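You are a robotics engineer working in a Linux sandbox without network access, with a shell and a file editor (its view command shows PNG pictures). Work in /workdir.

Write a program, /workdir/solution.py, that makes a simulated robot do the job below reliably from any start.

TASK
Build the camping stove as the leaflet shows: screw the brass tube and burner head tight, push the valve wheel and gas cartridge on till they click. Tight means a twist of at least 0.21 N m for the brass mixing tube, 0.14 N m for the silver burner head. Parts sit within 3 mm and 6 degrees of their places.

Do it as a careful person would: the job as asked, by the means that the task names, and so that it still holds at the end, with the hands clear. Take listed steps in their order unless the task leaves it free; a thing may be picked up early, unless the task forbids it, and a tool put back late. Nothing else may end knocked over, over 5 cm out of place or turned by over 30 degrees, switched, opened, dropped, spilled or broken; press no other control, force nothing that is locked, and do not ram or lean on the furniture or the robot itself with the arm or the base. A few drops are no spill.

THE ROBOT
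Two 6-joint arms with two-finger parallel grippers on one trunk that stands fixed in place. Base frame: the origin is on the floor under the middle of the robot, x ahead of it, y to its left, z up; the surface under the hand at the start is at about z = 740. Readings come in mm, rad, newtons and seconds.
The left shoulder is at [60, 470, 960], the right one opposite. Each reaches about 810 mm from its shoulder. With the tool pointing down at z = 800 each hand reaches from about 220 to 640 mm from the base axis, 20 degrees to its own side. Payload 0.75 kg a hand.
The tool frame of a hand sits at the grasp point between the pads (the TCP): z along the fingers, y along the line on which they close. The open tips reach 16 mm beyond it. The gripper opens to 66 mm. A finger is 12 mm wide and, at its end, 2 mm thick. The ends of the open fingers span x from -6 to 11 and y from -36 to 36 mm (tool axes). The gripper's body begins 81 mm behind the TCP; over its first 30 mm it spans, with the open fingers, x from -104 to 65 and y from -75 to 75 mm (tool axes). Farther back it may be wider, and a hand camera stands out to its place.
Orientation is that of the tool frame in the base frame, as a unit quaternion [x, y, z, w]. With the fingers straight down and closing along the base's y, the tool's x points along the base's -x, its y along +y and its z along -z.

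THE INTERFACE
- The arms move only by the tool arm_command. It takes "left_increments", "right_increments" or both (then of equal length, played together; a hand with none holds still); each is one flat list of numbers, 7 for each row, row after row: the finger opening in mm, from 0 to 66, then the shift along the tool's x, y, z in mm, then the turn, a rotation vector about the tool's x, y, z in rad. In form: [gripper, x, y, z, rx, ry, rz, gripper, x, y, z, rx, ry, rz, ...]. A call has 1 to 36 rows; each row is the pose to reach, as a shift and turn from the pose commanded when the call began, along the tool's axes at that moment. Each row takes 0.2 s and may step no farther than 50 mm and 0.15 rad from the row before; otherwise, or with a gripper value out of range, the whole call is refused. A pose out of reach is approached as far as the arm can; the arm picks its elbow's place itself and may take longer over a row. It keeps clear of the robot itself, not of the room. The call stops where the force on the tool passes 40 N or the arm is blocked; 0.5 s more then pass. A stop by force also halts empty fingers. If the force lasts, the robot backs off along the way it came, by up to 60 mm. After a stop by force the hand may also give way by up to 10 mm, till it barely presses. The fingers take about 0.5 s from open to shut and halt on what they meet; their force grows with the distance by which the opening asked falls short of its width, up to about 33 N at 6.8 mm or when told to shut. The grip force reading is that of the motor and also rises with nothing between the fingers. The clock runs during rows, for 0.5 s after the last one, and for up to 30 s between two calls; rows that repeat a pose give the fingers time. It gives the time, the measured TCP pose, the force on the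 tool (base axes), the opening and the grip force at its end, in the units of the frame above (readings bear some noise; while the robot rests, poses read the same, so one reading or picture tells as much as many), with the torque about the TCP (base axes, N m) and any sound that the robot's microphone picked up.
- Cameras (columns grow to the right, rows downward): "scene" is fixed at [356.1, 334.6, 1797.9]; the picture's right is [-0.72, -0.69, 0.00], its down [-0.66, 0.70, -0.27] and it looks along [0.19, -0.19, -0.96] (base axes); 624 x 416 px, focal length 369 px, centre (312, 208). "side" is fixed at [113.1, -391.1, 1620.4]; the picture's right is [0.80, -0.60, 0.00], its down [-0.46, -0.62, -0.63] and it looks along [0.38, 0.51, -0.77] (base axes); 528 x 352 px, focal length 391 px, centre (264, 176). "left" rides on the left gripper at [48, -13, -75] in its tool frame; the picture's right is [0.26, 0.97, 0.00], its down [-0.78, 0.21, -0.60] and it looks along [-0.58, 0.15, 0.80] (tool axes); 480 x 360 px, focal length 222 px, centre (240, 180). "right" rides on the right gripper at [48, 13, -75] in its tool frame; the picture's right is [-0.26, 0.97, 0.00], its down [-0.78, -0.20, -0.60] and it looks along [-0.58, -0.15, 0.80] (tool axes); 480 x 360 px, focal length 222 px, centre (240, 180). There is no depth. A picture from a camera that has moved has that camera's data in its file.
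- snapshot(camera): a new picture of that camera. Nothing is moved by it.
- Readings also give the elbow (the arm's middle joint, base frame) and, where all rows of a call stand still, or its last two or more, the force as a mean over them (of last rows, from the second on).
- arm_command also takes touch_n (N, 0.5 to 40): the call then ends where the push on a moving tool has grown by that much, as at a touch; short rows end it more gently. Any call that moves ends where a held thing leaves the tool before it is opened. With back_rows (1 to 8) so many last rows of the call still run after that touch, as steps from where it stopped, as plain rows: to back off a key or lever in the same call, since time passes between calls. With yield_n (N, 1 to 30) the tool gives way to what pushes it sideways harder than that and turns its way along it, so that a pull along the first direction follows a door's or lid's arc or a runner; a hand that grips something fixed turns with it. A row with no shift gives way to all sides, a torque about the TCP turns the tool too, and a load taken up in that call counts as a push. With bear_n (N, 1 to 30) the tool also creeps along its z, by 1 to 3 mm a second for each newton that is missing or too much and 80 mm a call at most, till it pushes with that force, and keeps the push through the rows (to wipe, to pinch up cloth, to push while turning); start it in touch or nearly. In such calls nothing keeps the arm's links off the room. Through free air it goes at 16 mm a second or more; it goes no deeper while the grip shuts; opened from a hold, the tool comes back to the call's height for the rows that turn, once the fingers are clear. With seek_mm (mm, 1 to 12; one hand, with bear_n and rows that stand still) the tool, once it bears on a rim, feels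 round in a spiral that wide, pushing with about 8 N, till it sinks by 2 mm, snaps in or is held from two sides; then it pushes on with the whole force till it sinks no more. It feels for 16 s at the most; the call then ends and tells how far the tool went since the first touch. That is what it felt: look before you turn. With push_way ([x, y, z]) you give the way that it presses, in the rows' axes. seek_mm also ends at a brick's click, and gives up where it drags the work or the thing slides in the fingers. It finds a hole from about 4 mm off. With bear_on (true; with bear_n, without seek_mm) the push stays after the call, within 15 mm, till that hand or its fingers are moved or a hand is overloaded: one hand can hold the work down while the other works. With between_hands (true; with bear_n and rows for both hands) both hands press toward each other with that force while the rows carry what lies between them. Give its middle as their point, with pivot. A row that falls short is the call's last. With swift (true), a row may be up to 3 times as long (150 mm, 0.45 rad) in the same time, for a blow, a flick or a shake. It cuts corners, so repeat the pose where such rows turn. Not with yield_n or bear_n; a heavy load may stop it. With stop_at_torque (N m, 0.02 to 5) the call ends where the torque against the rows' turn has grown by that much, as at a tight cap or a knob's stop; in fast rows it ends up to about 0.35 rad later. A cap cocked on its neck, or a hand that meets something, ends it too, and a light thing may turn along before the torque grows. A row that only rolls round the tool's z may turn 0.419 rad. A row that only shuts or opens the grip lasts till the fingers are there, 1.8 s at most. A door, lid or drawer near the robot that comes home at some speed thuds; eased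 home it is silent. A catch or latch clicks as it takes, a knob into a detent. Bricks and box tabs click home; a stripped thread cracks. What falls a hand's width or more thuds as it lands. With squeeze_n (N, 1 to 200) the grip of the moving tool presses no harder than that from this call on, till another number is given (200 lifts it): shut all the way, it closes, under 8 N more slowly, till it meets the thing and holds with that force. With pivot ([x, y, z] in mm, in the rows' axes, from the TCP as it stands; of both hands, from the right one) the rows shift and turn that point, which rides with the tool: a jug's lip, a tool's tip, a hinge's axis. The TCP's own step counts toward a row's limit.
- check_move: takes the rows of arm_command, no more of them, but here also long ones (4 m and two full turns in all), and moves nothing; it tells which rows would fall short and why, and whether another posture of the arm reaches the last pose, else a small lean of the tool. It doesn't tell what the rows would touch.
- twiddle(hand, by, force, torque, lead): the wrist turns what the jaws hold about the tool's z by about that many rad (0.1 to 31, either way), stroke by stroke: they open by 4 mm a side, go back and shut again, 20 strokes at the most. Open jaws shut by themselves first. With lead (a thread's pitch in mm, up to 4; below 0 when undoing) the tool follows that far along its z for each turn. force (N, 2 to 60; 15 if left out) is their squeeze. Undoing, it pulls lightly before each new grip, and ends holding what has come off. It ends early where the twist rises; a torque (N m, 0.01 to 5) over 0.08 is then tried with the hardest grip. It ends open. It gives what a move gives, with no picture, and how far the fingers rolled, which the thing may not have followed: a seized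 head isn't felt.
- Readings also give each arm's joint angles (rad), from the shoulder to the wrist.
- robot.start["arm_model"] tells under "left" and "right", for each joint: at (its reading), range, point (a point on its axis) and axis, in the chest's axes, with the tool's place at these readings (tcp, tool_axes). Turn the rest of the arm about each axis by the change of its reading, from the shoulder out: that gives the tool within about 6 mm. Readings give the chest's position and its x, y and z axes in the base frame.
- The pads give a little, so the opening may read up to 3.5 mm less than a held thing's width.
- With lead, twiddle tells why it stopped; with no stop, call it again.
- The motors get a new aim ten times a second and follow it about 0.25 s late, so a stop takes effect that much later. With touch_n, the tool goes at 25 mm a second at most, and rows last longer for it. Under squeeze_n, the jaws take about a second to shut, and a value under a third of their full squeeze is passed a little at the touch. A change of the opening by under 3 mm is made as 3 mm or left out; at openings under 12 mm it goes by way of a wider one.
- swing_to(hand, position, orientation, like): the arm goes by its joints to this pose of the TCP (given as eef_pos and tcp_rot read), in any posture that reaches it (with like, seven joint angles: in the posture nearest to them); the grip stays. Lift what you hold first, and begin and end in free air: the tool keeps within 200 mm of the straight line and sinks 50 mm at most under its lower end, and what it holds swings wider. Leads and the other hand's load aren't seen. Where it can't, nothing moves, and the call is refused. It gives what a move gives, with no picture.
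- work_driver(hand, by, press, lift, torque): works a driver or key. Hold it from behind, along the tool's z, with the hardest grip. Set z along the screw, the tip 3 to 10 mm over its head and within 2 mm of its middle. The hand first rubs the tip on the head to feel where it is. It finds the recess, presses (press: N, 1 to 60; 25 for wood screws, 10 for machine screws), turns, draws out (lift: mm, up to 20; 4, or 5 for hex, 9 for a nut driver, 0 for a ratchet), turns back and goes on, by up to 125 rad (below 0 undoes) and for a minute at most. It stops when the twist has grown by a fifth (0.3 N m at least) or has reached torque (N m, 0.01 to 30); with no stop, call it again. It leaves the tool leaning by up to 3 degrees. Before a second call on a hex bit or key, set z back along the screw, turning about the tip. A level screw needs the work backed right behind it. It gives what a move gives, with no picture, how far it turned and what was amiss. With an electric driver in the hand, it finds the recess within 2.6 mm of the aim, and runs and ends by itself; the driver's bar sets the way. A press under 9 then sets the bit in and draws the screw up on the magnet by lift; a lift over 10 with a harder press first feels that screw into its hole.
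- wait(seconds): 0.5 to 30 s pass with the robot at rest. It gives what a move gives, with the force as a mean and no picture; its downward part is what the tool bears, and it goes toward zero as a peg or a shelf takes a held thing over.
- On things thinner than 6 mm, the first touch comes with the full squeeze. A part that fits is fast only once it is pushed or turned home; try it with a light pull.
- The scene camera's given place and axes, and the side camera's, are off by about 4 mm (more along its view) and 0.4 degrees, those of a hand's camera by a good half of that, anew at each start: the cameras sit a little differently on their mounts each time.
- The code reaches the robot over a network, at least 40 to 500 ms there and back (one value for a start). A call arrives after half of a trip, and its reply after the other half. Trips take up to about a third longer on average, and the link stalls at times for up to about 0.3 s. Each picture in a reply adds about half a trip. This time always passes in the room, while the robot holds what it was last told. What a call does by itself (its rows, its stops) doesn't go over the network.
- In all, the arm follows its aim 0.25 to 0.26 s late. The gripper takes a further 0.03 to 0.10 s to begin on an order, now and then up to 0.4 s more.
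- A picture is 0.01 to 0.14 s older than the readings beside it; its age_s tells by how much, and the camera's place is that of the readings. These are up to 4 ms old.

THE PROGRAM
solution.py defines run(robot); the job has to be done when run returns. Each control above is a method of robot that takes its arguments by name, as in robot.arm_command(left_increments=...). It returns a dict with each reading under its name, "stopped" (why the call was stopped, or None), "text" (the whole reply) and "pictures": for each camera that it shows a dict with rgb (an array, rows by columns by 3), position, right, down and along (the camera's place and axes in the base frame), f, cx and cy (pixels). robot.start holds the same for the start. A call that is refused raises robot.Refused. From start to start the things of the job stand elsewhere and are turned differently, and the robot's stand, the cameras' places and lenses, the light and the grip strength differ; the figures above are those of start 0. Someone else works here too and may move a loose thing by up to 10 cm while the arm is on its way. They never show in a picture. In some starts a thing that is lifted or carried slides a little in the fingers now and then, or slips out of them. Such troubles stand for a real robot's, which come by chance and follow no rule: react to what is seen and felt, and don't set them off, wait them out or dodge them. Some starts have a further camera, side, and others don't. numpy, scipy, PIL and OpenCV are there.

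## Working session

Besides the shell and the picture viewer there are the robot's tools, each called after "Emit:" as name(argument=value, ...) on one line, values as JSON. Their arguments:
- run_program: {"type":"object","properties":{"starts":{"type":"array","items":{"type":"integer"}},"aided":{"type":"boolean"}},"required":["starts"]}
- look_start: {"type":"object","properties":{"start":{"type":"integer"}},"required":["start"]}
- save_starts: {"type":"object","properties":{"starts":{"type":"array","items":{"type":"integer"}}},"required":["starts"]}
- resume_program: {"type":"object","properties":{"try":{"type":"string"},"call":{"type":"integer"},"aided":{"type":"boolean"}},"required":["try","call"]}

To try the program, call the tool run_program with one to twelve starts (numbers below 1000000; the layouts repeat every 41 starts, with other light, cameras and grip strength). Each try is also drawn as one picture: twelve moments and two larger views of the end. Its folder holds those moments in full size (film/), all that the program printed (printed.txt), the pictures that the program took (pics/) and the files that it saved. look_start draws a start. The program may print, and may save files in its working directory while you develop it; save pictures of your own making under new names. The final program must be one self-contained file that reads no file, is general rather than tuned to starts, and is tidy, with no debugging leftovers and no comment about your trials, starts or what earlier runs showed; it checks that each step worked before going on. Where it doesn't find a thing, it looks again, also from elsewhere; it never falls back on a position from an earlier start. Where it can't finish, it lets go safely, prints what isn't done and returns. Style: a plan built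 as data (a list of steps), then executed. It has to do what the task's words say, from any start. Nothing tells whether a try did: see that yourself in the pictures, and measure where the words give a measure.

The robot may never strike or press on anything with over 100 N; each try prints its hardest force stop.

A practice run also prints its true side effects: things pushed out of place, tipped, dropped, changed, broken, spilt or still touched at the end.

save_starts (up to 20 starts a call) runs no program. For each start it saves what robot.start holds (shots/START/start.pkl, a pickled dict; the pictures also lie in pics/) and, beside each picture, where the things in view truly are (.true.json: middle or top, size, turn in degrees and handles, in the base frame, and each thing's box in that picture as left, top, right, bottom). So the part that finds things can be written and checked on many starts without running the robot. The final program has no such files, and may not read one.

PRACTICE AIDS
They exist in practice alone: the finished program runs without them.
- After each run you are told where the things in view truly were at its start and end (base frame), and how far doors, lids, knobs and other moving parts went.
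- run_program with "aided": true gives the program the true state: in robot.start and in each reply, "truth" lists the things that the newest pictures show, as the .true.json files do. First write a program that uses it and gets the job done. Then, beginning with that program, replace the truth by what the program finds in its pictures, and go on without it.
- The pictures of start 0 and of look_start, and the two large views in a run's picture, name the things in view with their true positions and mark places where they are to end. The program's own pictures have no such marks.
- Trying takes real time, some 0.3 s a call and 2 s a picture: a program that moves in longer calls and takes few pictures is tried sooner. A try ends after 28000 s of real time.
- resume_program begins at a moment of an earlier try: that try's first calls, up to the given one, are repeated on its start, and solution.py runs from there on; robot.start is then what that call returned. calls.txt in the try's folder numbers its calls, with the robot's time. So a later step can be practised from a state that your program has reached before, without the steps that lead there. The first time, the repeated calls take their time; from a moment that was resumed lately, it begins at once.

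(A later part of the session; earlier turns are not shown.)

View /workdir/v/a.png

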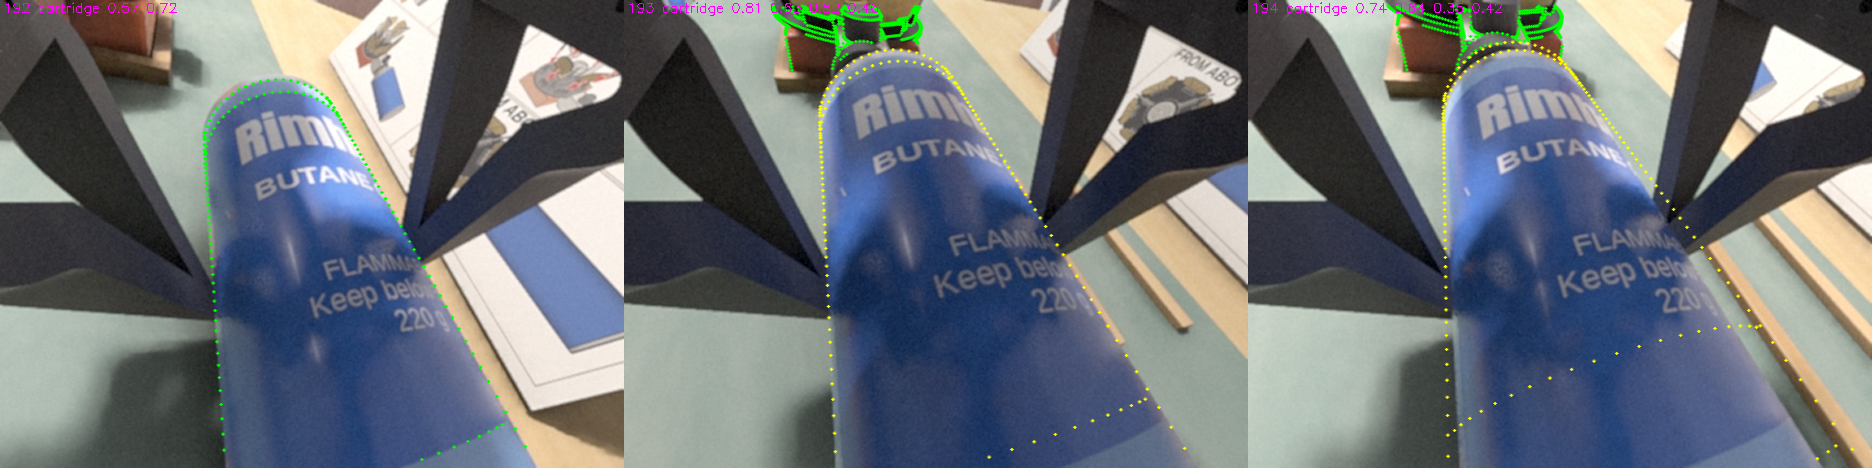

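```bash
cd /workdir; cat src/f_bench.py src/g_grasp.py
```

```text
# ---------------------------------------------------------------- the bench
def spread(x, y, z, rx, ry, rz):
    """Covariance of a pose from its standard deviations (mm and degrees)."""
    return np.diag([x, y, z, rx * DEG, ry * DEG, rz * DEG]) ** 2


def carried(cov, T):
    """A pose covariance in the axes of a frame that has the pose T in the former one."""
    R, (x, y, z) = T[:3, :3], T[:3, 3]
    A = block_diag(R.T, R.T)
    A[:3, 3:] = -R.T @ np.array([[0, -z, y], [z, 0, -x], [-y, x, 0]])
    return A @ cov @ A.T


FIRM = spread(0.1, 0.1, 0.1, 0.1, 0.1, 0.1)


class Thing:
    """A thing with its pose on what bears it: the board, another thing, or a hand."""

    def __init__(self, name, shape, T, landmark=False, lost=False):
        self.name, self.shape, self.landmark = name, shape, landmark
        self.bearer, self.rest, self.cov, self.lost = None, T, FIRM, lost

    @property
    def holder(self):
        return self.bearer if isinstance(self.bearer, Arm) else None

    @property
    def T(self):
        if self.bearer is None:
            return self.rest
        return (self.holder.tool() if self.holder else self.bearer.T) @ self.rest

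    @property
    def spot(self):
        """The point of the board under the thing's middle."""
        return put(self.T, self.shape.ball[0]) * [1, 1, 0]

    def within(self, other):
        """Whether this is the other thing or is borne by it."""
        return self is other or isinstance(self.bearer, Thing) and self.bearer.within(other)

    def lay(self, bearer, cov, T=None):
        T = self.T if T is None else T
        self.bearer, self.rest, self.cov, self.lost = bearer, np.eye(4), cov, False
        self.rest = inv(self.T) @ T

    def lose(self):
        """Notes that the thing has to be looked for; till then it counts as lying under its last place."""
        T = self.T.copy()
        T[2, 3] -= put(T, self.shape.skin)[:, 2].min()
        self.lay(None, spread(5, 5, 1, 1, 1, 5), T)
        self.lost = True

    def relabel(self, S):
        """Counts the thing as turned by S, which leaves it looking the same."""
        self.rest, self.cov = self.rest @ S, carried(self.cov, S)


class Bench:
    """What is known of the things, and the means to look at them and to keep clear of them."""

    def __init__(self, robot):
        self.robot = robot
        self.arms = self.left, self.right = Arm(robot, "left"), Arm(robot, "right")
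        self.things = {}
        self.add("table", TABLE, np.eye(4))
        self.add("leaflet", LEAFLET, np.eye(4))
        self.add("board", BOARD, np.eye(4), landmark=True)
        self.add("body", BODY, np.eye(4), landmark=True)
        self.add("cartridge", CARTRIDGE, shift(115, -141.9, 32.5) @ turn(EX, np.pi / 2))
        for name, shape in (("dish", DISH), ("tube", TUBE), ("head", HEAD), ("wheel", WHEEL)):
            self.add(name, shape, shift(z=-500), lost=True)
        for k, T in enumerate(PETAL_RACKS):
            self.add(f"petal {k + 1}", PETAL, T @ turn(EX, 2.16 * DEG), landmark=True)
        for k, T in enumerate(ARM_RACKS):
            self.add(f"pot arm {k + 1}", POT_ARM, T @ turn(EX, 2.4 * DEG), landmark=True)

    def add(self, name, *args, **options):
        self.things[name] = Thing(name, *args, **options)

    def other(self, arm):
        return self.left if arm is self.right else self.right

    def shift_board(self, T):
        """Notes where the board lies in the base frame."""
        for arm in self.arms:
            arm.board = pose(T[:3, 3], rot(EZ * rotvec(T)[2]))

    def listen(self):
        for arm in self.arms:
            arm.heard = ""

    def snapped(self):
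        """Whether a catch has been heard to take since listen."""
        return any("snap" in arm.heard for arm in self.arms)

    # Looking.
    def picture(self, camera):
        return Picture(self.robot.snapshot(camera=camera)["pictures"][camera])

    def screens(self, arm, without):
        back = inv(arm.camera())
        screens = [(shape(round(a.gap)), back @ a.tool(), 1.5)
                   for shape, a in ((finger_shape, arm), (hand_shape, self.other(arm)))]
        for thing in self.things.values():
            if thing not in without and thing.shape not in (TABLE, LEAFLET):
                doubt = np.sqrt(np.trace(thing.cov[:3, :3]))
                screens.append((thing.shape, back @ thing.T, -0.15 if doubt < 1 else min(doubt, 4)))
        return screens

    def look(self, arm):
        """Takes a picture with the hand's camera and learns from the landmarks where the hand is."""
        picture = self.picture(arm.side)
        arm.q = arm.chain.solve(picture.given @ inv(arm.mount), arm.q)
        landmarks = [thing for thing in self.things.values() if thing.landmark]
        shape = Shape(2.5)
        for thing in landmarks:
            shape.add(thing.shape, thing.T)
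        J = arm.expect()
        blur = carried(spread(0.1, 0.1, 0.2, 0.04, 0.04, 0.04), inv(arm.camera()))
        fit = Fit(picture, shape, inv(arm.camera()), J @ arm.cov @ J.T + blur, self.screens(arm, landmarks))
        fit.search(1200).refine()
        picture.located = fit.support > 0.5 and fit.count > 40 and fit.surprise < 6
        if picture.located:
            arm.learn(fit, J)
        TRACE("look", arm, fit)
        return picture

    def fit(self, arm, picture, thing, T=None, cov=None):
        """Fits a thing, with all that it bears, to the hand's picture, near where it is expected."""
        T, cov = thing.T if T is None else T, thing.cov if cov is None else cov
        parts = [part for part in self.things.values() if part.within(thing)]
        shape = Shape(thing.shape.step)
        for part in parts:
            shape.add(part.shape, inv(thing.T) @ part.T)
        fit = Fit(picture, shape, inv(arm.camera()) @ T, cov, self.screens(arm, parts))
        return fit.search().refine()

    def measure(self, arm, picture, thing, doubt=0, least=0.55):
        """Corrects a thing's pose from the hand's picture; tells whether it was there."""
        fit = self.fit(arm, picture, thing, cov=thing.cov + doubt)
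        TRACE(thing.name, arm, fit)
        if fit.support < least or fit.count < 15:
            return False
        thing.rest, thing.cov = thing.rest @ nudge(fit.x), fit.cov
        return True

    # Keeping clear.
    def clearance(self, arm, q, opening=None, load=None, ignore=(), limit=30.0):
        """The least distance from the arm, and from a load (shape, pose in the tool), to other things."""
        T = arm.tool(q)
        bodies = [(hand_shape(round(arm.opening if opening is None else opening)), T)]
        if load:
            bodies.append((load[0], T @ load[1]))
        others = [(thing.shape, thing.T) for thing in self.things.values()
                  if thing not in ignore and thing.bearer is not arm]
        other = self.other(arm)
        if other not in ignore:
            others.append((hand_shape(round(other.gap), 25), other.tool()))
        frames = [inv(arm.board) @ F for F in arm.chain.frames(q)]
        links = np.linspace(frames[2][:3, 3], frames[4][:3, 3], 16)
        for shape, S in others:
            for body, B in bodies:
                limit = apart(body, B, shape, S, limit)
            limit = min(limit, shape.distance(put(inv(S), links), limit + 32) - 32)
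        return limit

    def clear(self, arm, a, b, margin):
        """Whether the straight way between two postures keeps the margin, or gains it from its ends."""
        load = arm.held and (arm.held.shape, arm.held.rest)
        length = np.abs(b - a) @ [650, 650, 500, 250, 250, 110]
        ends = [self.clearance(arm, q, load=load, limit=margin) for q in (a, b)]
        done = 0.0
        while done < length:
            wanted = min(margin, *(end - 2 + 0.06 * max(0, far - 60) for end, far in zip(ends, (done, length - done))))
            room = self.clearance(arm, a + (b - a) * done / length, load=load, limit=margin + 60)
            if room < wanted:
                return False
            done += max(12, 1.5 * (room - wanted))
        return True

    def detours(self, arm, q):
        """Postures by way of which a hand may leave or reach the posture q; the nearest first."""
        T = arm.tool(q)
        ways = [-T[:3, 2], EZ] + ([(T @ arm.held.rest)[:3, 2]] if arm.held else [])
        near = [arm.solve(pose(way * far) @ T, q) for far in (30, 55, 100) for way in ways]
        near += [q + [0, -k * share, k * (share - 1), 0, k, 0] for k in (0.12, 0.3, 0.5) for share in (1, 1.6)]
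        return sorted((p for p in near if p is not None), key=lambda p: np.abs(p - q).sum())

    def route(self, arm, goal, margin=20):
        """A way through free air to a posture: straight, or with a detour at either end."""
        rng, ends = np.random.default_rng(2), []
        for q in (arm.q, goal):
            near = self.detours(arm, q)
            near += [near[rng.integers(len(near))] + rng.normal(0, [0.1, 0.15, 0.2, 0.2, 0.3, 0.2]) for _ in range(25)]
            ends.append([tuple(q)] + [tuple(p) for p in near if arm.chain.easy(p)])

        @lru_cache(None)
        def clear(a, b):
            return a == b or self.clear(arm, np.array(a), np.array(b), margin)

        for i, j in sorted(np.ndindex(*map(len, ends)), key=sum)[:300]:
            up, down = ends[0][i], ends[1][j]
            if clear(ends[0][0], up) and clear(down, ends[1][0]) and clear(up, down):
                NOTE("route", i, j) if i + j > 8 else None
                return np.array(list(dict.fromkeys([ends[0][0], up, down, ends[1][0]])))
        raise Trouble(f"there is no free way for the {arm.side} hand")

    def travel(self, arm, goal):
        stops = self.route(arm, goal)
        arm.follow([q for a, b in zip(stops, stops[1:]) for q in np.linspace(a, b, 9)[1:]])

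    def park(self, arm):
        """Takes a hand up and out to its own side, where it hides nothing from the fixed cameras."""
        if np.abs(arm.parking - arm.q).max() > 0.1:
            self.travel(arm, arm.parking)

    def viewpoint(self, arm, point, heading, tilt, distance, row=100):
        """The posture in which the camera sees a point from that far, or None."""
        R = rot(EZ * heading) @ rot(EY * -tilt) @ np.diag([-1.0, 1.0, -1.0])
        offset = put(arm.seat(), unit([0, (row - 180) / 222, 1]) * distance)
        q = arm.solve(pose(np.asarray(point) - R @ offset, R))
        load = arm.held and (arm.held.shape, arm.held.rest)
        return q if q is not None and self.clearance(arm, q, load=load) > 15 else None

    def visit(self, arm, point, heading, tilt, distance):
        """Goes to see a point about from there (heading is off the shoulder's bearing); tells whether it can."""
        views = (self.viewpoint(arm, point, arm.bearing(point) + heading * share, tilt + more, distance + farther)
                 for farther in (0, 60) for share in (1, 0.7, 0.4) for more in np.arange(0, 1.1, 0.2))
        q = next((q for q in views if q is not None), None)
        if q is not None:
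            self.travel(arm, q)
        return q is not None


# ---------------------------------------------------------------- choosing hands and grasps
LIFT = np.array([0, 0, 22.0])
PADS = np.array([3.0, 0, 13])
LYING = spread(1.0, 1.0, 0.2, 0.2, 0.2, 1.0)
RACKED = carried(spread(0.5, 0.3, 0.2, 4, 0.5, 1.0), shift(z=-4))


def pinch(tip, tilt, heading=0.0):
    """The tool's pose with the middle of the finger ends at tip, leaning about its closing line."""
    return pose(tip) @ turn(EZ, heading) @ turn(EY, tilt) @ DOWN @ shift(-3, 0, -16)


class Sort:
    """A sort of part: its width in the fingers, the opening and the room (mm) to take it with, its grasps as
    (tool pose in the part, cost), how many of its turns look alike, and the poses in which it may lie about.
    """

    def __init__(self, width, opening, room, grasps, turns, rests=(np.eye(4),), doubt=LYING):
        self.width, self.opening, self.room, self.rests, self.doubt = width, opening, room, rests, doubt
        self.flat = width < 6
        self.grasps = sorted(grasps, key=lambda grasp: grasp[1])
        self.turns = [turn(EZ, 2 * np.pi * k / turns) for k in range(turns)]


def swivels(T, angles):
    return [turn(EZ, angle * DEG) @ T for angle in angles]


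def round_grasps(middle, least, headings=(0.0,)):
    """Grasps across an upright round part: the pads at height middle, the ends above least."""
    grasps = []
    for tilt in np.arange(-50, 51, 10) * DEG:
        height = max(middle - 8 * np.cos(tilt), least + 6 * abs(np.sin(tilt)))
        for heading in headings:
            tip = rot(EZ * heading) @ [-5 * np.sin(tilt), 0, height]
            grasps.append((pinch(tip, tilt, heading), 6 * tilt ** 2))
    return grasps


def plate_grasps(points, tilts):
    """Grasps of a plate by its faces, with the pads at these (x, z, cost)."""
    return [(pinch((x - 6 * np.sin(tilt), 0, z - 6 * np.cos(tilt)), tilt), cost + 1.5 * tilt ** 2)
            for x, z, cost in points for tilt in np.array(tilts) * DEG]


def blind(grasp):
    """Whether the fingers hide a plate's foot from the hand's camera in this grasp."""
    foot = put(inv(grasp), [(-8, 0, 0), (8, 0, 0)]) - [48, 0, -75]
    return (np.abs(foot[:, 0] / foot[:, 2] + 0.17) > 0.22).all()


def cartridge_grasps():
    """Grasps across the cartridge; the tool lies at right angles to it or leans along it."""
    return [(shift(z=z) @ turn(EY, np.pi / 2 + tilt) @ shift(z=-beyond) @ pinch((0, 0, 0), 0),
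             ((z - 100) / 25) ** 2 + 2 * tilt ** 2 + (14 - beyond) / 4)
            for z in (100, 120, 140) for tilt in np.arange(-45, 46, 15) * DEG for beyond in (14, 9, 5, 3)]


def pot_arm_grasps():
    grasps = plate_grasps([(0, 48, 0), (0, 61, 0.5), (0, 32, 1.5)], range(-80, 81, 10))
    return grasps + [(turn(EZ, np.pi) @ G, cost) for G, cost in grasps]


def petal_grasps():
    points = [(0, 38, 0), (0, 48, 0.5), (15, 41, 1), (-15, 41, 1), (12, 28, 1.5), (-12, 28, 1.5)]
    return plate_grasps(points, range(-90, 91, 10))


SORTS = {
    DISH: Sort(54.1, 66, 3, round_grasps(9, 5.6, (0.0, np.pi)), 3, swivels(np.eye(4), range(0, 120, 5))),
    TUBE: Sort(19.6, 40, 4, round_grasps(16, 6.5), 24),
    HEAD: Sort(42.2, 60, 1.5, round_grasps(6, 2.4), 24),
    WHEEL: Sort(25, 42, 2.5, round_grasps(11, 3.5), 24),
    POT_ARM: Sort(3, 22, 6, pot_arm_grasps(), 1, doubt=RACKED),
    PETAL: Sort(2, 20, 6, petal_grasps(), 2, doubt=RACKED),
    CARTRIDGE: Sort(65, 66, 4, cartridge_grasps(), 36, swivels(shift(0, 92, 32.5) @ turn(EX, np.pi / 2), range(0, 360, 5)),
                    spread(1, 1, 2, 0.5, 0.5, 0.01)),
}


def way_out(thing):
    """The shift that takes a part clear of what it stands on or in."""
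    return LIFT[2] * thing.T[:3, 2] if SORTS[thing.shape].flat and thing.T[2, 2] > 0.8 else LIFT


class Way:
    """How a hand holds a part at some place: which of its like turns, the grasp and the posture."""

    def __init__(self, arm, place, turn, grasp, cost, q):
        self.arm, self.turn, self.grasp, self.cost, self.q = arm, turn, grasp, cost, q
        self.T = place @ turn


def cheapest(plans):
    """The best of some plans (cost, way, way)."""
    return min(plans, key=lambda plan: plan[0], default=(np.inf, None, None))


class Planner:
    """Finds the hands, grasps and postures in which a part can be taken, passed on and set down."""

    def __init__(self, bench):
        self.bench = bench
        self.awkward = []  # (arm, posture) that couldn't be got to

    def strain(self, arm, q):
        """The cost of a posture: it grows toward the ends of the arm's reach and of its joints."""
        if q is None:
            return np.inf
        stretch = arm.chain.stretch(arm.chain.tool(q))
        room = np.minimum(q - arm.chain.low, arm.chain.high - q)[[1, 3, 4, 5]].min()
        failures = sum(hand is arm and np.abs(q - bad).max() < 0.3 for hand, bad in self.awkward)
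        return (max(0, stretch - 575) / 15) ** 2 + (max(0, 0.5 - room) / 0.3) ** 2 + (max(0, 0.5 - abs(q[4])) / 0.3) ** 2 \
            + (max(0, 90 - arm.chain.elbow_room(q)) / 35) ** 2 + 0.03 * q[5] ** 2 + 0.2 * q[3] ** 2 + 2 * failures

    def way(self, arm, thing, place, turns, grasp, out, back=45):
        """The easiest way to hold a part at a place, in one of these turns, or None.

        out is the shift (board axes) that takes the part clear; the open hand leaves backward.
        """
        sort, bench = SORTS[thing.shape], self.bench
        ignore = thing, bench.other(arm)
        postures = [(S, arm.solve(place @ S @ grasp)) for S in turns]
        ways = [Way(arm, place, S, grasp, self.strain(arm, q), q) for S, q in postures if q is not None]
        best = None
        for way in sorted(ways, key=lambda way: way.cost):
            if best and way.cost >= best.cost:
                break
            tool = way.T @ grasp
            stops = [(tool @ shift(z=-far), sort.opening) for far in range(0, back + 1, 15)]
            stops += [(pose(out * share) @ tool, sort.width) for share in (1, 0.5) if out.any()]
            room = sort.room
            for T, opening in stops:
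                q = arm.solve(T, way.q)
                inside = q is not None and np.abs(q - way.q).max() < 0.7 and arm.chain.elbow_room(q) > 20
                room = bench.clearance(arm, q, opening, ignore=ignore, limit=room) if inside else 0
                if room < 1:
                    break
            else:
                way.cost += 4 * (1 - room / sort.room) ** 2
                best = way if not best or way.cost < best.cost else best
        return best

    def options(self, thing, place, out, grasps=None):
        """The easiest way to hold a part at a place, for each of the grasps, or for each that a hand can have."""
        sort, ways = SORTS[thing.shape], {}
        grasps = grasps or {(arm, k): grasp for arm in self.bench.arms for k, grasp in enumerate(sort.grasps)}
        for key, (grasp, cost) in grasps.items():
            way = self.way(key[0], thing, place, sort.turns, grasp, out)
            if way:
                way.cost += cost / 2
                ways[key] = way
        return ways

    def present(self, thing):
        """The grasp in which a part is held now, if it is."""
        return {(thing.holder, None): (inv(thing.rest), 0)} if thing.holder else None

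    def takes(self, thing):
        """The ways to take a part where it is."""
        if thing.holder:
            return {(thing.holder, None): Way(thing.holder, thing.T, np.eye(4), inv(thing.rest), 0, thing.holder.q)}
        return self.options(thing, thing.T, way_out(thing))

    def direct(self, takes, sets):
        """The best plan to take and set down with the same hand and grasp."""
        return cheapest((takes[key].cost + sets[key].cost, takes[key], sets[key]) for key in takes if key in sets)

    def free_spots(self, thing):
        """Free spots of the board for a part to stand on, those first that are near both shoulders."""
        arms, given = self.bench.arms, []
        others = [other for other in self.bench.things.values() if other is not thing and other.shape not in (TABLE, BOARD)]
        spots = [shift(x, y) for x in range(-135, 136, 10) for y in range(-450, 120, 10)]
        for T in sorted(spots, key=lambda T: max(arm.distance(T[:3, 3]) for arm in arms)):
            if all(np.linalg.norm(T - S) > 25 for S in given) \
                    and apart(thing.shape, T @ shift(z=1), RACKS, np.eye(4), 10) >= 10 \
                    and all(apart(thing.shape, T, other.shape, other.T, 12) >= 12 for other in others):
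                given.append(T)
                yield T @ turn(EZ, len(given) * 25 * DEG)

    def halt(self, thing, takes, sets):
        """The best plan to stand a part on the board on its way: (cost, way to take it, way to stand it)."""
        plans = []
        for T in self.free_spots(thing):
            there = self.options(thing, T, LIFT)
            held = self.options(thing, T, LIFT, self.present(thing)) if thing.holder else there
            cost, take, set_down = self.direct(takes, held)
            plans.append((cost + self.direct(there, sets)[0], take, set_down))
            if len(plans) >= (5 if cheapest(plans)[0] < 8 else 15):
                break
        return cheapest(plans)

    def meeting(self, thing, takes, sets):
        """The best plan to pass a part on in the air: (cost, way to take it, the two hands' ways there)."""
        sort, plans = SORTS[thing.shape], []
        pairs = sorted(((a, b) for a in takes.values() for b in sets.values() if a.arm is not b.arm),
                       key=lambda pair: pair[0].cost + pair[1].cost)
        stages = [(0, 0, sort.width, sort.width)] + [(one, two, *openings) for far in (0, 20) for one, two, openings in (
            (0, far, (sort.width, sort.opening)), (far, 0, (sort.opening, sort.width)))]
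        roomy = ((a, b, S) for a, b in pairs for S in sort.turns
                 if np.linalg.norm(put(a.grasp, PADS) - put(S @ b.grasp, PADS)) > 17
                 and all(apart(hand_shape(round(first), 30), a.grasp @ shift(z=-one),
                               hand_shape(round(second)), S @ b.grasp @ shift(z=-two), 6) >= 6
                         for one, two, first, second in stages))
        for a, b, S in itertools.islice(roomy, 10):
            for heading, tilt in itertools.product(range(0, 360, 20), range(-60, 61, 20)):
                T = inv(a.arm.board) @ shift(370, 0, 950) @ turn(EZ, heading * DEG) @ turn(EY, tilt * DEG)
                ways = [Way(way.arm, T, U, way.grasp, 0, way.arm.solve(T @ U @ way.grasp))
                        for way, U in ((a, np.eye(4)), (b, S))]
                cost = a.cost + b.cost
                for way in ways:
                    along = (way.T @ way.grasp)[:3, 2]
                    cost += self.strain(way.arm, way.q) + 3 * max(0, along[2] + 0.4)
                    cost += 3 * max(0, along[1] * np.sign(way.arm.chain.shoulder[1]) + 0.3)
                plans.append((cost, a, ways))
        return cheapest(plans)

    def stroke(self, thing):
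        """The best plan to turn a round part: (cost, way at the start of a stroke, angle of the stroke)."""
        sort, plans = SORTS[thing.shape], []
        place, step = pose(thing.T[:3, 3]), 2 * np.pi / len(sort.turns)
        for arm, (grasp, cost) in itertools.product(self.bench.arms, sort.grasps):
            if cheapest(plans)[0] < cost + 2:
                continue
            ways = [self.way(arm, thing, place, [S], grasp, np.zeros(3), back=15) for S in sort.turns]
            for first, way in enumerate(ways):
                run = [way]
                while way and len(run) < 12:
                    after = ways[first - len(run)]
                    if not after or np.abs(after.q - run[-1].q).max() > 0.6:
                        break
                    run.append(after)
                    angle = step * (len(run) - 1)
                    plans.append((cost + 6 / angle + max(way.cost for way in run), run[0], angle))
        return cheapest(plans)
```

```bash
cd /workdir; cat src/h_find.py
```

```text
# ---------------------------------------------------------------- finding things
STOVE = Shape(2.5).add(BOARD).add(BODY)
TONES = np.array([[1 / 3, 2, 0], [1 / 3, -2, -2], [1 / 3, 0, 2]], np.float32)  # brightness, redness, blueness

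# How a part shows from afar: the radius of its core and of a ring of bare board round it, its
# height, and by how much the core's tones differ from the ring's, on a log scale.
LOOKS = {
    DISH: (50, 76, 8, (-1.0, 0.25, 0.24)),
    TUBE: (10, 23, 10, (-0.45, 0.6, -1.2)),
    HEAD: (15, 28, 10, (0.3, 0.23, 0.14)),
    WHEEL: (9, 20, 12, (-0.5, 0.21, 0.19)),
    CARTRIDGE: (26, 70, 50, (0.05, -0.5, 0.85)),
    PETAL: (16, 42, 2, (-0.1, 0.6, -1.0)),
    POT_ARM: (6, 24, 2, (0.3, 0.2, 0.14)),
}


def lattice(x, y, z, step):
    """Points that fill the given spans of x and y, at one height."""
    return np.mgrid[x[0]:x[1] + step / 2:step, y[0]:y[1] + step / 2:step, z:z + 1][..., 0].transpose(1, 2, 0).astype(float)


def scan(picture, camera, shape, turns, spots):
    """Tries a shape on each spot in each turn; gives the best pose of each turn, the best of all first."""
    back, spots, found = inv(camera), spots.reshape(-1, 3), []
    for S in turns:
        fit = Fit(picture, shape, back @ pose(spots.mean(0)) @ S, np.eye(6))
        points, tangents = (values[::1 + fit.count // 400] for values in fit.visible())
        if len(points):
            pixels = picture.project(put(back, put(S, points) + spots[:, None]))
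            score = picture.evidence(pixels.transpose(1, 2, 0), fit.linear(points, tangents)[1], 1.5).mean(0)
            found.append((score.max(), pose(spots[score.argmax()]) @ S))
    return [T for _, T in sorted(found, key=lambda pair: -pair[0])]


class Finder:
    """Finds the board and the loose parts: roughly with the fixed cameras, exactly with a hand's."""

    def __init__(self, bench):
        self.bench, self.robot = bench, bench.robot
        self.fixed = [name for name in ("scene", "side") if name in self.robot.start["pictures"]]
        self.cameras = {}

    def arms(self, picture):
        """The arms, roughly, in the axes of a picture's camera."""
        shape, cube = Shape(), 50 * np.array(list(itertools.product((-1, 1), repeat=3)))
        for arm in self.bench.arms:
            frames = [inv(picture.given) @ F for F in arm.chain.frames(arm.q)]
            shape.add(hand_shape(66, 10), frames[6])
            for a, b in ((0, 2), (2, 4)):
                shape.block(frames[a][:3, 3] + cube, frames[b][:3, 3] + cube)
        return shape

    def fit_board(self, picture, T, doubt):
        """The camera's pose in the board's frame, from a guess of the board's pose in the camera; or None."""
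        fit = Fit(picture, STOVE, T, doubt, [(self.arms(picture), np.eye(4), 5)]).search().refine()
        TRACE("board", None, fit)
        return inv(fit.T) if fit.support > 0.42 and fit.count > 150 else None

    def find_board(self):
        """Looks for the board with one camera after another."""
        turns = [turn(EZ, yaw * DEG) for yaw in range(-20, 21, 2)]
        for name in self.fixed * 2 + ["left", "right"]:
            picture = self.bench.picture(name) if name in self.fixed else Picture(self.robot.start["pictures"][name])
            T = scan(picture, picture.given, STOVE, turns, lattice((300, 700), (-200, 400), 755, 8))[0]
            camera = self.fit_board(picture, inv(picture.given) @ T, spread(6, 6, 6, 0.5, 0.5, 1.2))
            if camera is not None:
                return self.bench.shift_board(picture.given @ inv(camera))
        raise Trouble("the board with the stove isn't to be seen")

    def overview(self, name, slid=3.0):
        """A fixed camera's picture and its pose in the board's frame; the board may have slid by some mm."""
        picture = self.bench.picture(name)
        if name in self.cameras:
            T, doubt = inv(self.cameras[name]), spread(slid, slid, 0.3, 0.03, 0.03, 0.15 * slid)
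        else:
            T, doubt = inv(picture.given) @ self.bench.left.board, spread(9, 9, 8, 0.6, 0.6, 0.8)
        camera = self.fit_board(picture, T, doubt)
        self.cameras[name] = inv(T) if camera is None else camera
        return picture, self.cameras[name]

    def blobs(self, picture, camera, thing):
        """The spots on and round the board that look like a part, each as (score, point)."""
        core, outer, height, tones = LOOKS[thing.shape]
        grid = lattice((-260, 260), (-620, 480), height, 2)
        pixels = picture.project(put(inv(camera), grid))
        image = np.log(picture.sample(pixels) + 8) @ TONES
        disc = cv2.getStructuringElement(cv2.MORPH_ELLIPSE, (core // 2 * 2 + 1,) * 2).astype(np.float32)
        middle, soft = cv2.filter2D(image, -1, disc / disc.sum()), cv2.GaussianBlur(image, (0, 0), 1)
        slack = np.array([0.25, 0.05, 0.05]) + 0.25 * np.abs(tones)
        score = np.mean([np.exp(-0.5 * (((middle - np.roll(soft, step, (0, 1)) - tones) / slack) ** 2).sum(2))
                         for step in np.rint(ring(outer / 2, 16)[:, :2]).astype(int)], 0)
        score = cv2.GaussianBlur(score * ((pixels > 0) & (pixels < picture.size)).all(2), (0, 0), 1 + core / 8)
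        peaks = (score == cv2.dilate(score, np.ones((15, 15), np.uint8))) & (score > 0.12)
        points = grid[peaks]
        hidden = self.arms(picture).hides(np.zeros(3), put(inv(camera), points), 5)
        for other in self.bench.things.values():
            if other is not thing and not other.lost and other.shape is not TABLE and other.bearer is None:
                back = inv(other.T)
                shape = RACKS if other.shape is BOARD else other.shape
                hidden |= shape.hides(put(back, camera[:3, 3]), put(back, points), 3)
        return list(zip(score[peaks][~hidden], points[~hidden] * [1, 1, 0]))

    def spots(self, thing, views):
        """Where a part seems to lie by some pictures, the likeliest spot first."""
        blobs, spots = [blob for view in views for blob in self.blobs(*view, thing)], []
        votes = [(sum(score for score, other in blobs if np.linalg.norm(other - point) < 15) + own, point)
                 for own, point in blobs]
        for _, point in sorted(votes, key=lambda vote: -vote[0]):
            if all(np.linalg.norm(point - other) > 20 for other in spots):
                spots.append(point)
        NOTE("spots", thing.name, *[np.r_[p[:2], v] for v, p in sorted(votes, key=lambda vote: -vote[0])[:4]])
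        return spots

    def survey(self):
        """Sees with the fixed cameras where the loose round parts lie; gives the views."""
        for arm in self.bench.arms:
            self.bench.park(arm)
        views = [self.overview(name) for name in self.fixed]
        for thing in self.bench.things.values():
            if thing.shape in (DISH, TUBE, HEAD, WHEEL) and thing.bearer is None:
                for spot in self.spots(thing, views)[:1]:
                    thing.lay(None, spread(4, 4, 0.3, 0.2, 0.2, 1), pose(spot))
        return views

    def close_look(self, point, distance):
        """Looks down at a point with the nearer hand's camera; gives the arm and the picture."""
        bench = self.bench
        for arm in sorted(bench.arms, key=lambda arm: arm.distance(point)):
            for tilt, heading in itertools.product((-0.4, -0.2, 0, 0.2, 0.4, 0.7), (0, 0.5, -0.5)):
                q = bench.viewpoint(arm, point, arm.bearing(point) + heading, tilt, distance, row=120)
                if q is not None and arm.chain.easy(q):
                    bench.park(bench.other(arm))
                    arm.opening = 66.0
                    bench.travel(arm, q)
                    return arm, bench.look(arm)
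        return None, None

    def inspect(self, thing, spot, again=True):
        """Looks from close by whether a part lies about at a spot, and notes its pose if it does."""
        bench, sort, size = self.bench, SORTS[thing.shape], thing.shape.ball[1]
        before = [] if thing.lost else [thing.T]
        thing.lay(None, thing.cov, pose(spot) @ sort.rests[0])
        arm, picture = self.close_look(spot, 150 + 1.2 * size)
        if arm is None:
            return False
        reach = 14 + 0.55 * size
        spots = spot + lattice((-reach, reach), (-reach, reach), 0, 2 + size // 40)
        fits = [bench.fit(arm, picture, thing, T, sort.doubt + carried(spread(1, 1, 0.2, 0, 0, 3), pose(R=T[:3, :3])))
                for T in scan(picture, arm.camera(), thing.shape, sort.rests, spots)[:4] + before]
        for fit in fits:
            TRACE(thing.name, arm, fit)
        fit = max(fits, key=lambda fit: fit.support * (fit.count > 30), default=None)
        if fit is None or fit.support < 0.42:
            return False
        thing.lay(None, fit.cov, arm.camera() @ fit.T)
        # What was off the middle of the view is looked at once more.
        return not again or np.linalg.norm(thing.spot - spot) < 25 or self.inspect(thing, thing.spot, False)

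    def guesses(self, thing):
        """Spots at which to look for a part: by the fixed cameras, then by the hands' cameras."""
        last = [thing.spot] if thing.T[2, 3] > -100 else []
        spots = self.spots(thing, self.survey())
        # The cartridge's colours don't tell its middle well.
        yield from last if thing.shape is CARTRIDGE else spots[:1]
        yield from self.spots(thing, self.survey())[:2] + last
        for y in (-150, -400, 100, 300):
            arm, picture = self.close_look(np.array([0.0, y, 0]), 330)
            if arm:
                yield from self.spots(thing, [(picture, arm.camera())])[:2]

    def locate(self, thing):
        """Finds a loose part."""
        for spot in self.guesses(thing):
            if self.inspect(thing, spot):
                return
        thing.lay(None, FIRM, shift(z=-500))
        thing.lost = True
        raise Trouble(f"the {thing.name} isn't to be found")
```

```bash
cd /workdir; ls runs/035_start84 | head -30; python - <<'E'
import json,glob
d=json.load(open(glob.glob('shots/0/pics/*scene*.true.json')[0]))
print(type(d))
for t in (d if isinstance(d,list) else d.get('things',d)):
    s=json.dumps(t)
    if 'cartridge' in s or 'body' in s or 'board' in s: print(s[:600])
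E
for s in 42 43 44 48 50 51 53 56 58 66 80; do echo == $s; awk '/STEP cartridge/{f=1} f' runs/032_start$s/notes.txt | grep -E " near|push|snap" | head -14 | sed -E 's/.*push ([0-9]+) -> \[ *([-0-9.]+) +([-0-9.]+) +([-0-9.]+).*/p\1:(\2,\3,\4)/; s/.*near n[0-9]+ sup([0-9.]+) z[0-9.]+ \[ *([-0-9.]+) +([-0-9.]+) +([-0-9.]+).*/near\1:dz=\4/; s/.*snap.*/SNAP/' | tr '\n' ' '; echo; done
```

```text
calls.txt
ck_cartridge+.pkl
ck_cartridge.pkl
ck_dish+.pkl
ck_dish.pkl
ck_head.pkl
ck_petal1.pkl
ck_petal2.pkl
ck_petal3+.pkl
ck_petal3.pkl
ck_petal4.pkl
ck_petal5.pkl
ck_petal6.pkl
ck_potarm1.pkl
ck_potarm2.pkl
ck_potarm3.pkl
ck_review+.pkl
ck_review.pkl
ck_tube.pkl
ck_wheel.pkl
film
film.png
log.pkl
notes.txt
pics
printed.txt
solution.py
<class 'dict'>
{"name": "blue gas cartridge", "centre": [673.0, -83.0, 787.0], "size": [65.0, 65.0, 187.0], "yaw": -180.0, "tilt": 90, "foot_top_z": [755.0, 820.0], "box": [305, 102, 359, 155]}
{"name": "stove board", "centre": [558.0, 90.0, 753.0], "size": [880.0, 330.0, 27.0], "yaw": -90.0, "tilt": 0, "foot_top_z": [740.0, 767.0], "box": [168, 72, 450, 357]}
{"name": "orange stove body", "centre": [558.0, 116.0, 786.0], "size": [175.0, 108.0, 63.0], "yaw": -90.0, "tilt": 0, "foot_top_z": [755.0, 818.0], "box": [278, 175, 339, 235]}
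== 42
near0.82:dz=-2.84 
== 43
near0.87:dz=0.01 near0.85:dz=-0.34 p3:(1.87,2.13,7.47) p6:(2.02,2.34,7.47) p9:(3.25,3.47,7.26) near0.85:dz=-0.28 p3:(0.84,1.82,8.01) p6:(0.92,2.63,7.96) p9:(1.48,3.95,7.39) near0.85:dz=-0.06 p3:(0.34,1.48,7.97) p6:(0.43,1.86,8.13) p9:(0.57,3.65,8.04) near0.86:dz=0. 
== 44
near0.84:dz=2.54 near0.82:dz=-3.18 p3:(1.82,4.99,2.43) p8:(-13.91,7.25,-18.51) p10:(-10.1,4.82,-19.76) near0.82:dz=-0.11 near0.80:dz=-0.14 p8:(-15.09,7.58,-18.44) p10:(-13.47,5.23,-20.32) near0.80:dz=0.26 near0.85:dz=-0.14 p3:(-5.7,4.76,-7.1) p8:(-11.18,8.37,-19.5) p10:(-9.42,5.42,-20.45) 
== 48
near0.81:dz=-1.02 near0.78:dz=-1.81 p3:(0.03,1.77,5.17) p8:(-0.33,2.66,3.3) p10:(-0.34,2.62,3.08) p12:(-0.37,3.09,1.85) SNAP p14:(0.14,4.67,-1.) 
== 50
near0.71:dz=-1.72 near0.69:dz=-0.91 p3:(-1.07,2.08,5.88) p6:(-0.54,2.78,5.37) p8:(-0.93,1.91,5.06) p10:(-0.84,1.88,4.78) p12:(-0.52,2.27,4.12) p14:(-0.62,2.97,3.16) p16:(-0.3,3.4,2.3) SNAP p18:(0.27,5.28,-2.02) 
== 51

== 53
near0.85:dz=0.08 near0.80:dz=-0.11 p3:(0.25,1.52,5.42) p8:(0.5,1.02,4.86) p10:(0.02,1.48,3.72) p12:(0.67,2.12,1.58) SNAP p14:(0.91,2.6,-0.95) 
== 56
near0.79:dz=-1.88 near0.81:dz=-2.13 p3:(-0.16,1.92,5.87) p6:(0.02,2.94,4.5) p8:(0.24,2.96,3.81) p10:(0.54,2.39,3.38) p12:(0.71,3.63,1.42) SNAP p14:(0.97,4.15,-1.06) 
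== 58

== 66
near0.79:dz=-3.37 near0.79:dz=-0.67 p3:(-0.3,2.1,4.74) p8:(-0.25,2.81,3.77) SNAP p10:(0.1,4.08,0.67) 
== 80
```

```bash
cd /workdir; for s in 92 85 89 94 84 107; do echo == $s; awk '/STEP cartridge/{f=1} f' runs/035_start$s/notes.txt | grep -E " near|push|snap|TROUBLE|peek .*can" | head -44 | sed -E 's/.*push ([0-9]+) -> \[ *([-0-9.]+) +([-0-9.]+) +([-0-9.]+).*/p\1:(\2,\3,\4)/; s/.*near n[0-9]+ sup([0-9.]+) z[0-9.]+ \[ *([-0-9.]+) +([-0-9.]+) +([-0-9.]+).*/near\1:dz=\4/; s/.*heard.*snap.*/SNAP/; s/gap.*//' | tr '\n' ' '; echo; done
```

```text
== 92
near0.78:dz=-0.55 near0.79:dz=0.01 p3:(0.78,2.13,10.44) p6:(0.98,3.12,8.53) p9:(1.34,4.59,7.15) near0.77:dz=0.01 p3:(-0.03,1.08,7.72) p6:(0.7,2.39,7.) p9:(1.44,3.78,6.41) near0.79:dz=-0.02 p3:(0.41,1.5,7.9) p6:(0.82,2.79,7.5) p9:(1.26,3.94,6.55) near0.78:dz=0.01 p3:(-0.1,1.58,8.22) p6:(0.4,2.83,8.23) p9:(1.15,3.91,6.76) near0.74:dz=0.15 p3:(4.37,-2.26,13.65) p6:(0.55,-1.13,6.79) p9:(0.71,-0.43,5.55) near0.45:dz=0.94 p3:(-1.91,0.21,9.74) p6:(-0.56,2.42,6.19) p9:(0.33,3.81,2.62) p8:(0.58,3.32,2.16) p10:(0.86,3.26,1.78) p12:(1.07,3.9,0.71) p14:(1.74,4.73,-0.95) p16:(2.38,5.24,-1.65) [2271] TROUBLE the cartridge doesn't click near0.72:dz=-6.63 near0.67:dz=0.17 p3:(1.13,0.9,6.95) p6:(-7.03,2.,-4.59) p8:(-6.14,1.89,-5.12) [2300] TROUBLE the cartridge doesn't click near0.68:dz=1.43 near0.72:dz=-0.5 p3:(-6.59,0.55,-3.77) p8:(-3.49,1.71,-7.05) [2326] TROUBLE the cartridge doesn't click near0.70:dz=-1.18 near0.70:dz=-0.79 
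== 85
near0.65:dz=-0.82 near0.65:dz=0.22 p3:(0.81,-0.08,10.43) p6:(-0.48,0.61,8.97) p9:(-0.57,1.17,8.62) near0.64:dz=0.12 p3:(-1.15,0.07,9.69) p6:(-1.24,0.8,8.94) p9:(-1.37,1.3,8.6) near0.62:dz=-0.02 p3:(-1.39,-0.42,9.82) p6:(-1.63,0.43,9.68) p9:(-1.55,1.13,9.44) near0.61:dz=0.14 p3:(-1.13,-0.08,10.17) p6:(-1.29,0.67,9.83) p9:(-1.6,0.94,9.49) near0.64:dz=-0.09 p3:(0.39,-1.77,9.21) p6:(0.28,-1.22,9.05) p9:(0.01,-0.08,8.66) near0.54:dz=-0.3 p3:(-0.73,-1.23,8.72) p6:(-0.94,-0.9,8.6) p9:(-0.86,0.07,8.29) near0.54:dz=0.09 p3:(-0.84,-1.23,9.3) p6:(-1.,-0.41,9.17) p9:(-1.48,0.39,8.17) near0.54:dz=0.07 p3:(8.37,-0.09,6.98) p6:(-1.99,0.68,-4.28) p8:(-1.69,0.41,-4.49) [1983] TROUBLE the cartridge doesn't click near0.48:dz=-2.39 near0.49:dz=-1.17 [2003] TROUBLE the right hand doesn't get to where it should near0.59:dz=0.71 near0.61:dz=-0.74 p3:(3.35,0.03,6.37) p6:(-10.35,0.95,-7.68) p8:(-10.19,1.23,-7.98) [2028] TROUBLE the cartridge doesn't click near0.58:dz=3.06 
== 89
near0.71:dz=-2.23 near0.71:dz=-0.47 p3:(0.12,0.69,8.46) p6:(-0.43,1.34,7.65) p9:(-0.,2.13,7.22) near0.71:dz=0.48 p3:(-0.5,1.07,8.32) p6:(-0.62,1.36,8.22) p9:(-1.53,1.73,7.21) near0.71:dz=0.03 p3:(3.93,1.28,11.71) p6:(3.32,1.75,11.31) p9:(3.72,2.32,10.44) near0.71:dz=0.11 p3:(0.81,-2.2,8.95) p6:(-0.89,-1.78,8.06) p9:(-1.19,-1.16,7.36) near0.52:dz=-0.54 p3:(0.34,-4.24,9.) p6:(-15.21,-4.13,-3.69) p8:(-15.29,-4.63,-5.37) [2026] TROUBLE the cartridge doesn't click near0.63:dz=1.49 near0.55:dz=-4.26 p8:(-18.38,1.42,-8.83) [2050] TROUBLE the cartridge doesn't click near0.56:dz=-2.23 near0.55:dz=-0.22 p8:(-14.93,2.69,-11.21) [2072] TROUBLE the cartridge doesn't click near0.60:dz=1.2 near0.57:dz=-0.14 p3:(-2.15,0.1,3.43) p8:(-15.86,2.19,-10.58) [2096] TROUBLE the cartridge doesn't click near0.55:dz=0.73 near0.60:dz=0.19 p3:(-1.11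,-0.06,6.29) p6:(-18.19,0.53,-10.12) p8:(-16.29,0.88,-10.68) [2122] TROUBLE the cartridge doesn't click near0.59:dz=-0.71 [2149] peek open can [-104.02    0.91  115.43   -0.36 -159.03] body [ 0.04  2.26  0.75  0.3  -0.16  0.27]  
== 94
near0.77:dz=-0.62 near0.77:dz=-0.37 p3:(2.27,0.72,8.21) p6:(1.48,0.65,7.79) p9:(1.78,1.92,6.07) near0.76:dz=-0.05 p3:(1.61,0.67,8.24) p6:(1.51,0.48,8.04) p9:(1.27,2.54,5.68) near0.77:dz=-0.21 p3:(-0.29,0.41,9.29) p6:(-0.44,0.47,9.16) p9:(-0.27,1.17,8.91) near0.76:dz=-0.1 p3:(-0.65,0.24,8.89) p6:(-0.88,0.46,8.73) p9:(-0.68,0.65,8.56) near0.76:dz=-0.14 p3:(1.03,0.15,8.45) p6:(0.67,0.73,7.49) p9:(0.8,0.95,6.96) near0.77:dz=0.01 p3:(2.94,0.16,8.1) p6:(2.64,0.49,8.19) p9:(2.3,1.45,6.33) near0.76:dz=-0.21 p3:(2.57,1.19,7.57) p6:(2.2,0.66,7.02) p9:(1.84,1.,6.43) near0.77:dz=-0.01 p3:(4.38,-0.17,7.92) p6:(4.01,0.04,7.67) p9:(3.73,0.83,6.46) near0.77:dz=-0.1 p3:(3.5,0.29,8.34) p6:(3.43,-0.05,8.2) p9:(2.75,0.35,7.28) near0.72:dz=0.09 p3:(3.7,-0.05,8.15) p6:(3.66,-0.29,8.09) p9:(3.34,0.04,7.4) [1866] TROUBLE the cartridge doesn't go into its seat near0.73:dz=0.37 near0.78:dz=-0.16 
== 84
near0.70:dz=-0.11 near0.71:dz=0.29 p3:(-0.6,-0.72,9.76) p6:(-0.66,-0.28,9.59) p9:(-0.89,0.58,8.3) near0.71:dz=0.04 p3:(-1.23,-0.93,7.87) p6:(-1.41,-1.07,8.) p9:(-1.52,-0.3,7.69) near0.72:dz=0.04 p3:(-2.34,-1.67,8.57) p6:(-2.22,-1.23,8.49) p9:(-2.21,-0.61,7.89) near0.70:dz=0.17 p3:(4.29,-1.14,12.29) p6:(4.18,-0.1,12.16) p9:(4.41,0.15,12.26) near0.73:dz=-0.06 p3:(4.6,-0.49,12.1) p6:(4.4,-0.1,12.26) p9:(4.62,0.4,12.25) near0.73:dz=-0.03 p3:(4.07,-0.14,12.22) p6:(3.86,0.08,12.33) p9:(4.06,0.51,12.47) near0.73:dz=0.09 p3:(-1.93,-1.24,9.44) p6:(-1.86,-1.13,9.32) p9:(-2.13,0.1,8.19) near0.71:dz=0.15 p3:(-0.39,-0.49,8.84) p6:(-0.3,-0.08,8.88) p9:(-0.61,0.37,8.29) near0.74:dz=0.12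 p3:(2.44,-0.12,12.4) p6:(1.91,0.24,11.51) p9:(2.12,0.59,11.58) near0.75:dz=0.08 p3:(-1.49,-0.37,9.44) p6:(-1.55,-0.11,9.41) p9:(-1.84,1.53,8.09) [2269] TROUBLE the cartridge doesn't go into its seat near0.74:dz=-1.81 near0.70:dz=-2.14 
== 107
near0.59:dz=-2.57 near0.41:dz=-7.68 p3:(0.39,2.75,5.71) p6:(-1.63,3.55,1.18) p8:(-1.18,3.79,-0.16) p10:(-1.,3.69,-0.82) p12:(-1.4,4.15,-1.72) p14:(-1.47,4.37,-2.02) p16:(-1.46,4.7,-2.88) SNAP p18:(-1.3,6.29,-5.66) [1914] peek snapped can [-0.07 -0.31 -8.89 -1.7  -0.41] body [-0.28  2.72  0.65  0.37  0.22  0.24]  p3:(-0.87,2.66,-6.) [1918] peek eased can [-0.38 -3.32 -8.95 -3.31 -0.83] body [-0.06  2.62  0.97  0.56  0.21  0.17]  [1921] peek open can [-0.6  -2.69 -7.95 -3.04 -0.63] body [ 0.55  2.27  0.56 -0.14  0.06 -0.64]  [1924] peek 9 can [-0.21 -1.35 -1.1  -3.97 -0.43] body [ 0.27  1.95  0.69 -0.03  0.04 -0.34]  [1927] peek 18 can [-0.27  0.61  5.94 -0.64 -0.73] body [-0.29  1.25  0.3  -0.05  0.17 -0.22]  [1958] TROUBLE the cartridge doesn't sit right p8:(0.15,-0.4,-5.66) [1983] peek snapped can [ -0.03  -5.   -11.88  -4.24  -0.42] body [-0.47  1.64  0.98  0.5   0.36 -0.02]  p3:(0.16,-0.69,-5.92) [1986] peek eased can [ -0.42  -8.36 -11.52  -5.31  -0.18] body [-0.78  1.75  0.95  0.48  0.19  0.14]  [1989] peek open can [-0.05 -3.17 -0.93 -3.74 -0.32] body [ 0.07  1.74  0.4  -0.08  0.   -0.68]  [1992] peek 9 can [-1.25 -3.98 -0.48 -5.76 -0.63] body [-0.69  0.54  0.62  0.1   0.15 -0.87]  [1995] peek 18 can [-0.84  0.08 -4.36  0.39 -1.35] body [-0.11  1.34  0.85  0.69  0.03 -0.7 ]  [2025] TROUBLE the cartridge doesn't sit right p8:(0.85,-0.41,2.35) p10:(1.96,0.65,1.73) p12:(2.04,0.86,1.68) p14:(2.23,1.25,1.52) p16:(2.25,1.74,1.47) p18:(2.65,1.71,1.3) p20:(3.09,2.61,0.45) p22:(3.29,4.06,-2.19) [2060] peek snapped can [  2.56  -2.19 -10.13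  -2.43  -0.67] body [ 1.62  1.69  3.3   0.7  -0.38 -0.91]  p3:(2.52,-0.32,-4.38) [2063] peek eased can [ 0.53 -1.62 -8.3  -2.83 -0.66] body [ 0.91  0.82  3.77  0.02 -1.9  -0.92]  [2067] peek open can [ 1.12 -2.61 -7.1  -3.3  -0.93] body [ 1.4   0.42  0.76 -1.45  0.1  -1.78]  [2070] peek 9 can [ 0.54 -0.88 -2.53  0.07 -1.65] body [ 1.48  2.92  2.05  0.46 -0.4  -2.15]  [2073] peek 18 can [ 0.7  -0.82 -2.31 -0.08 -1.8 ] body [ 1.33  2.88  2.48  0.61 -0.51 -2.04]  p5:(0.18,1.41,-0.41) 
```

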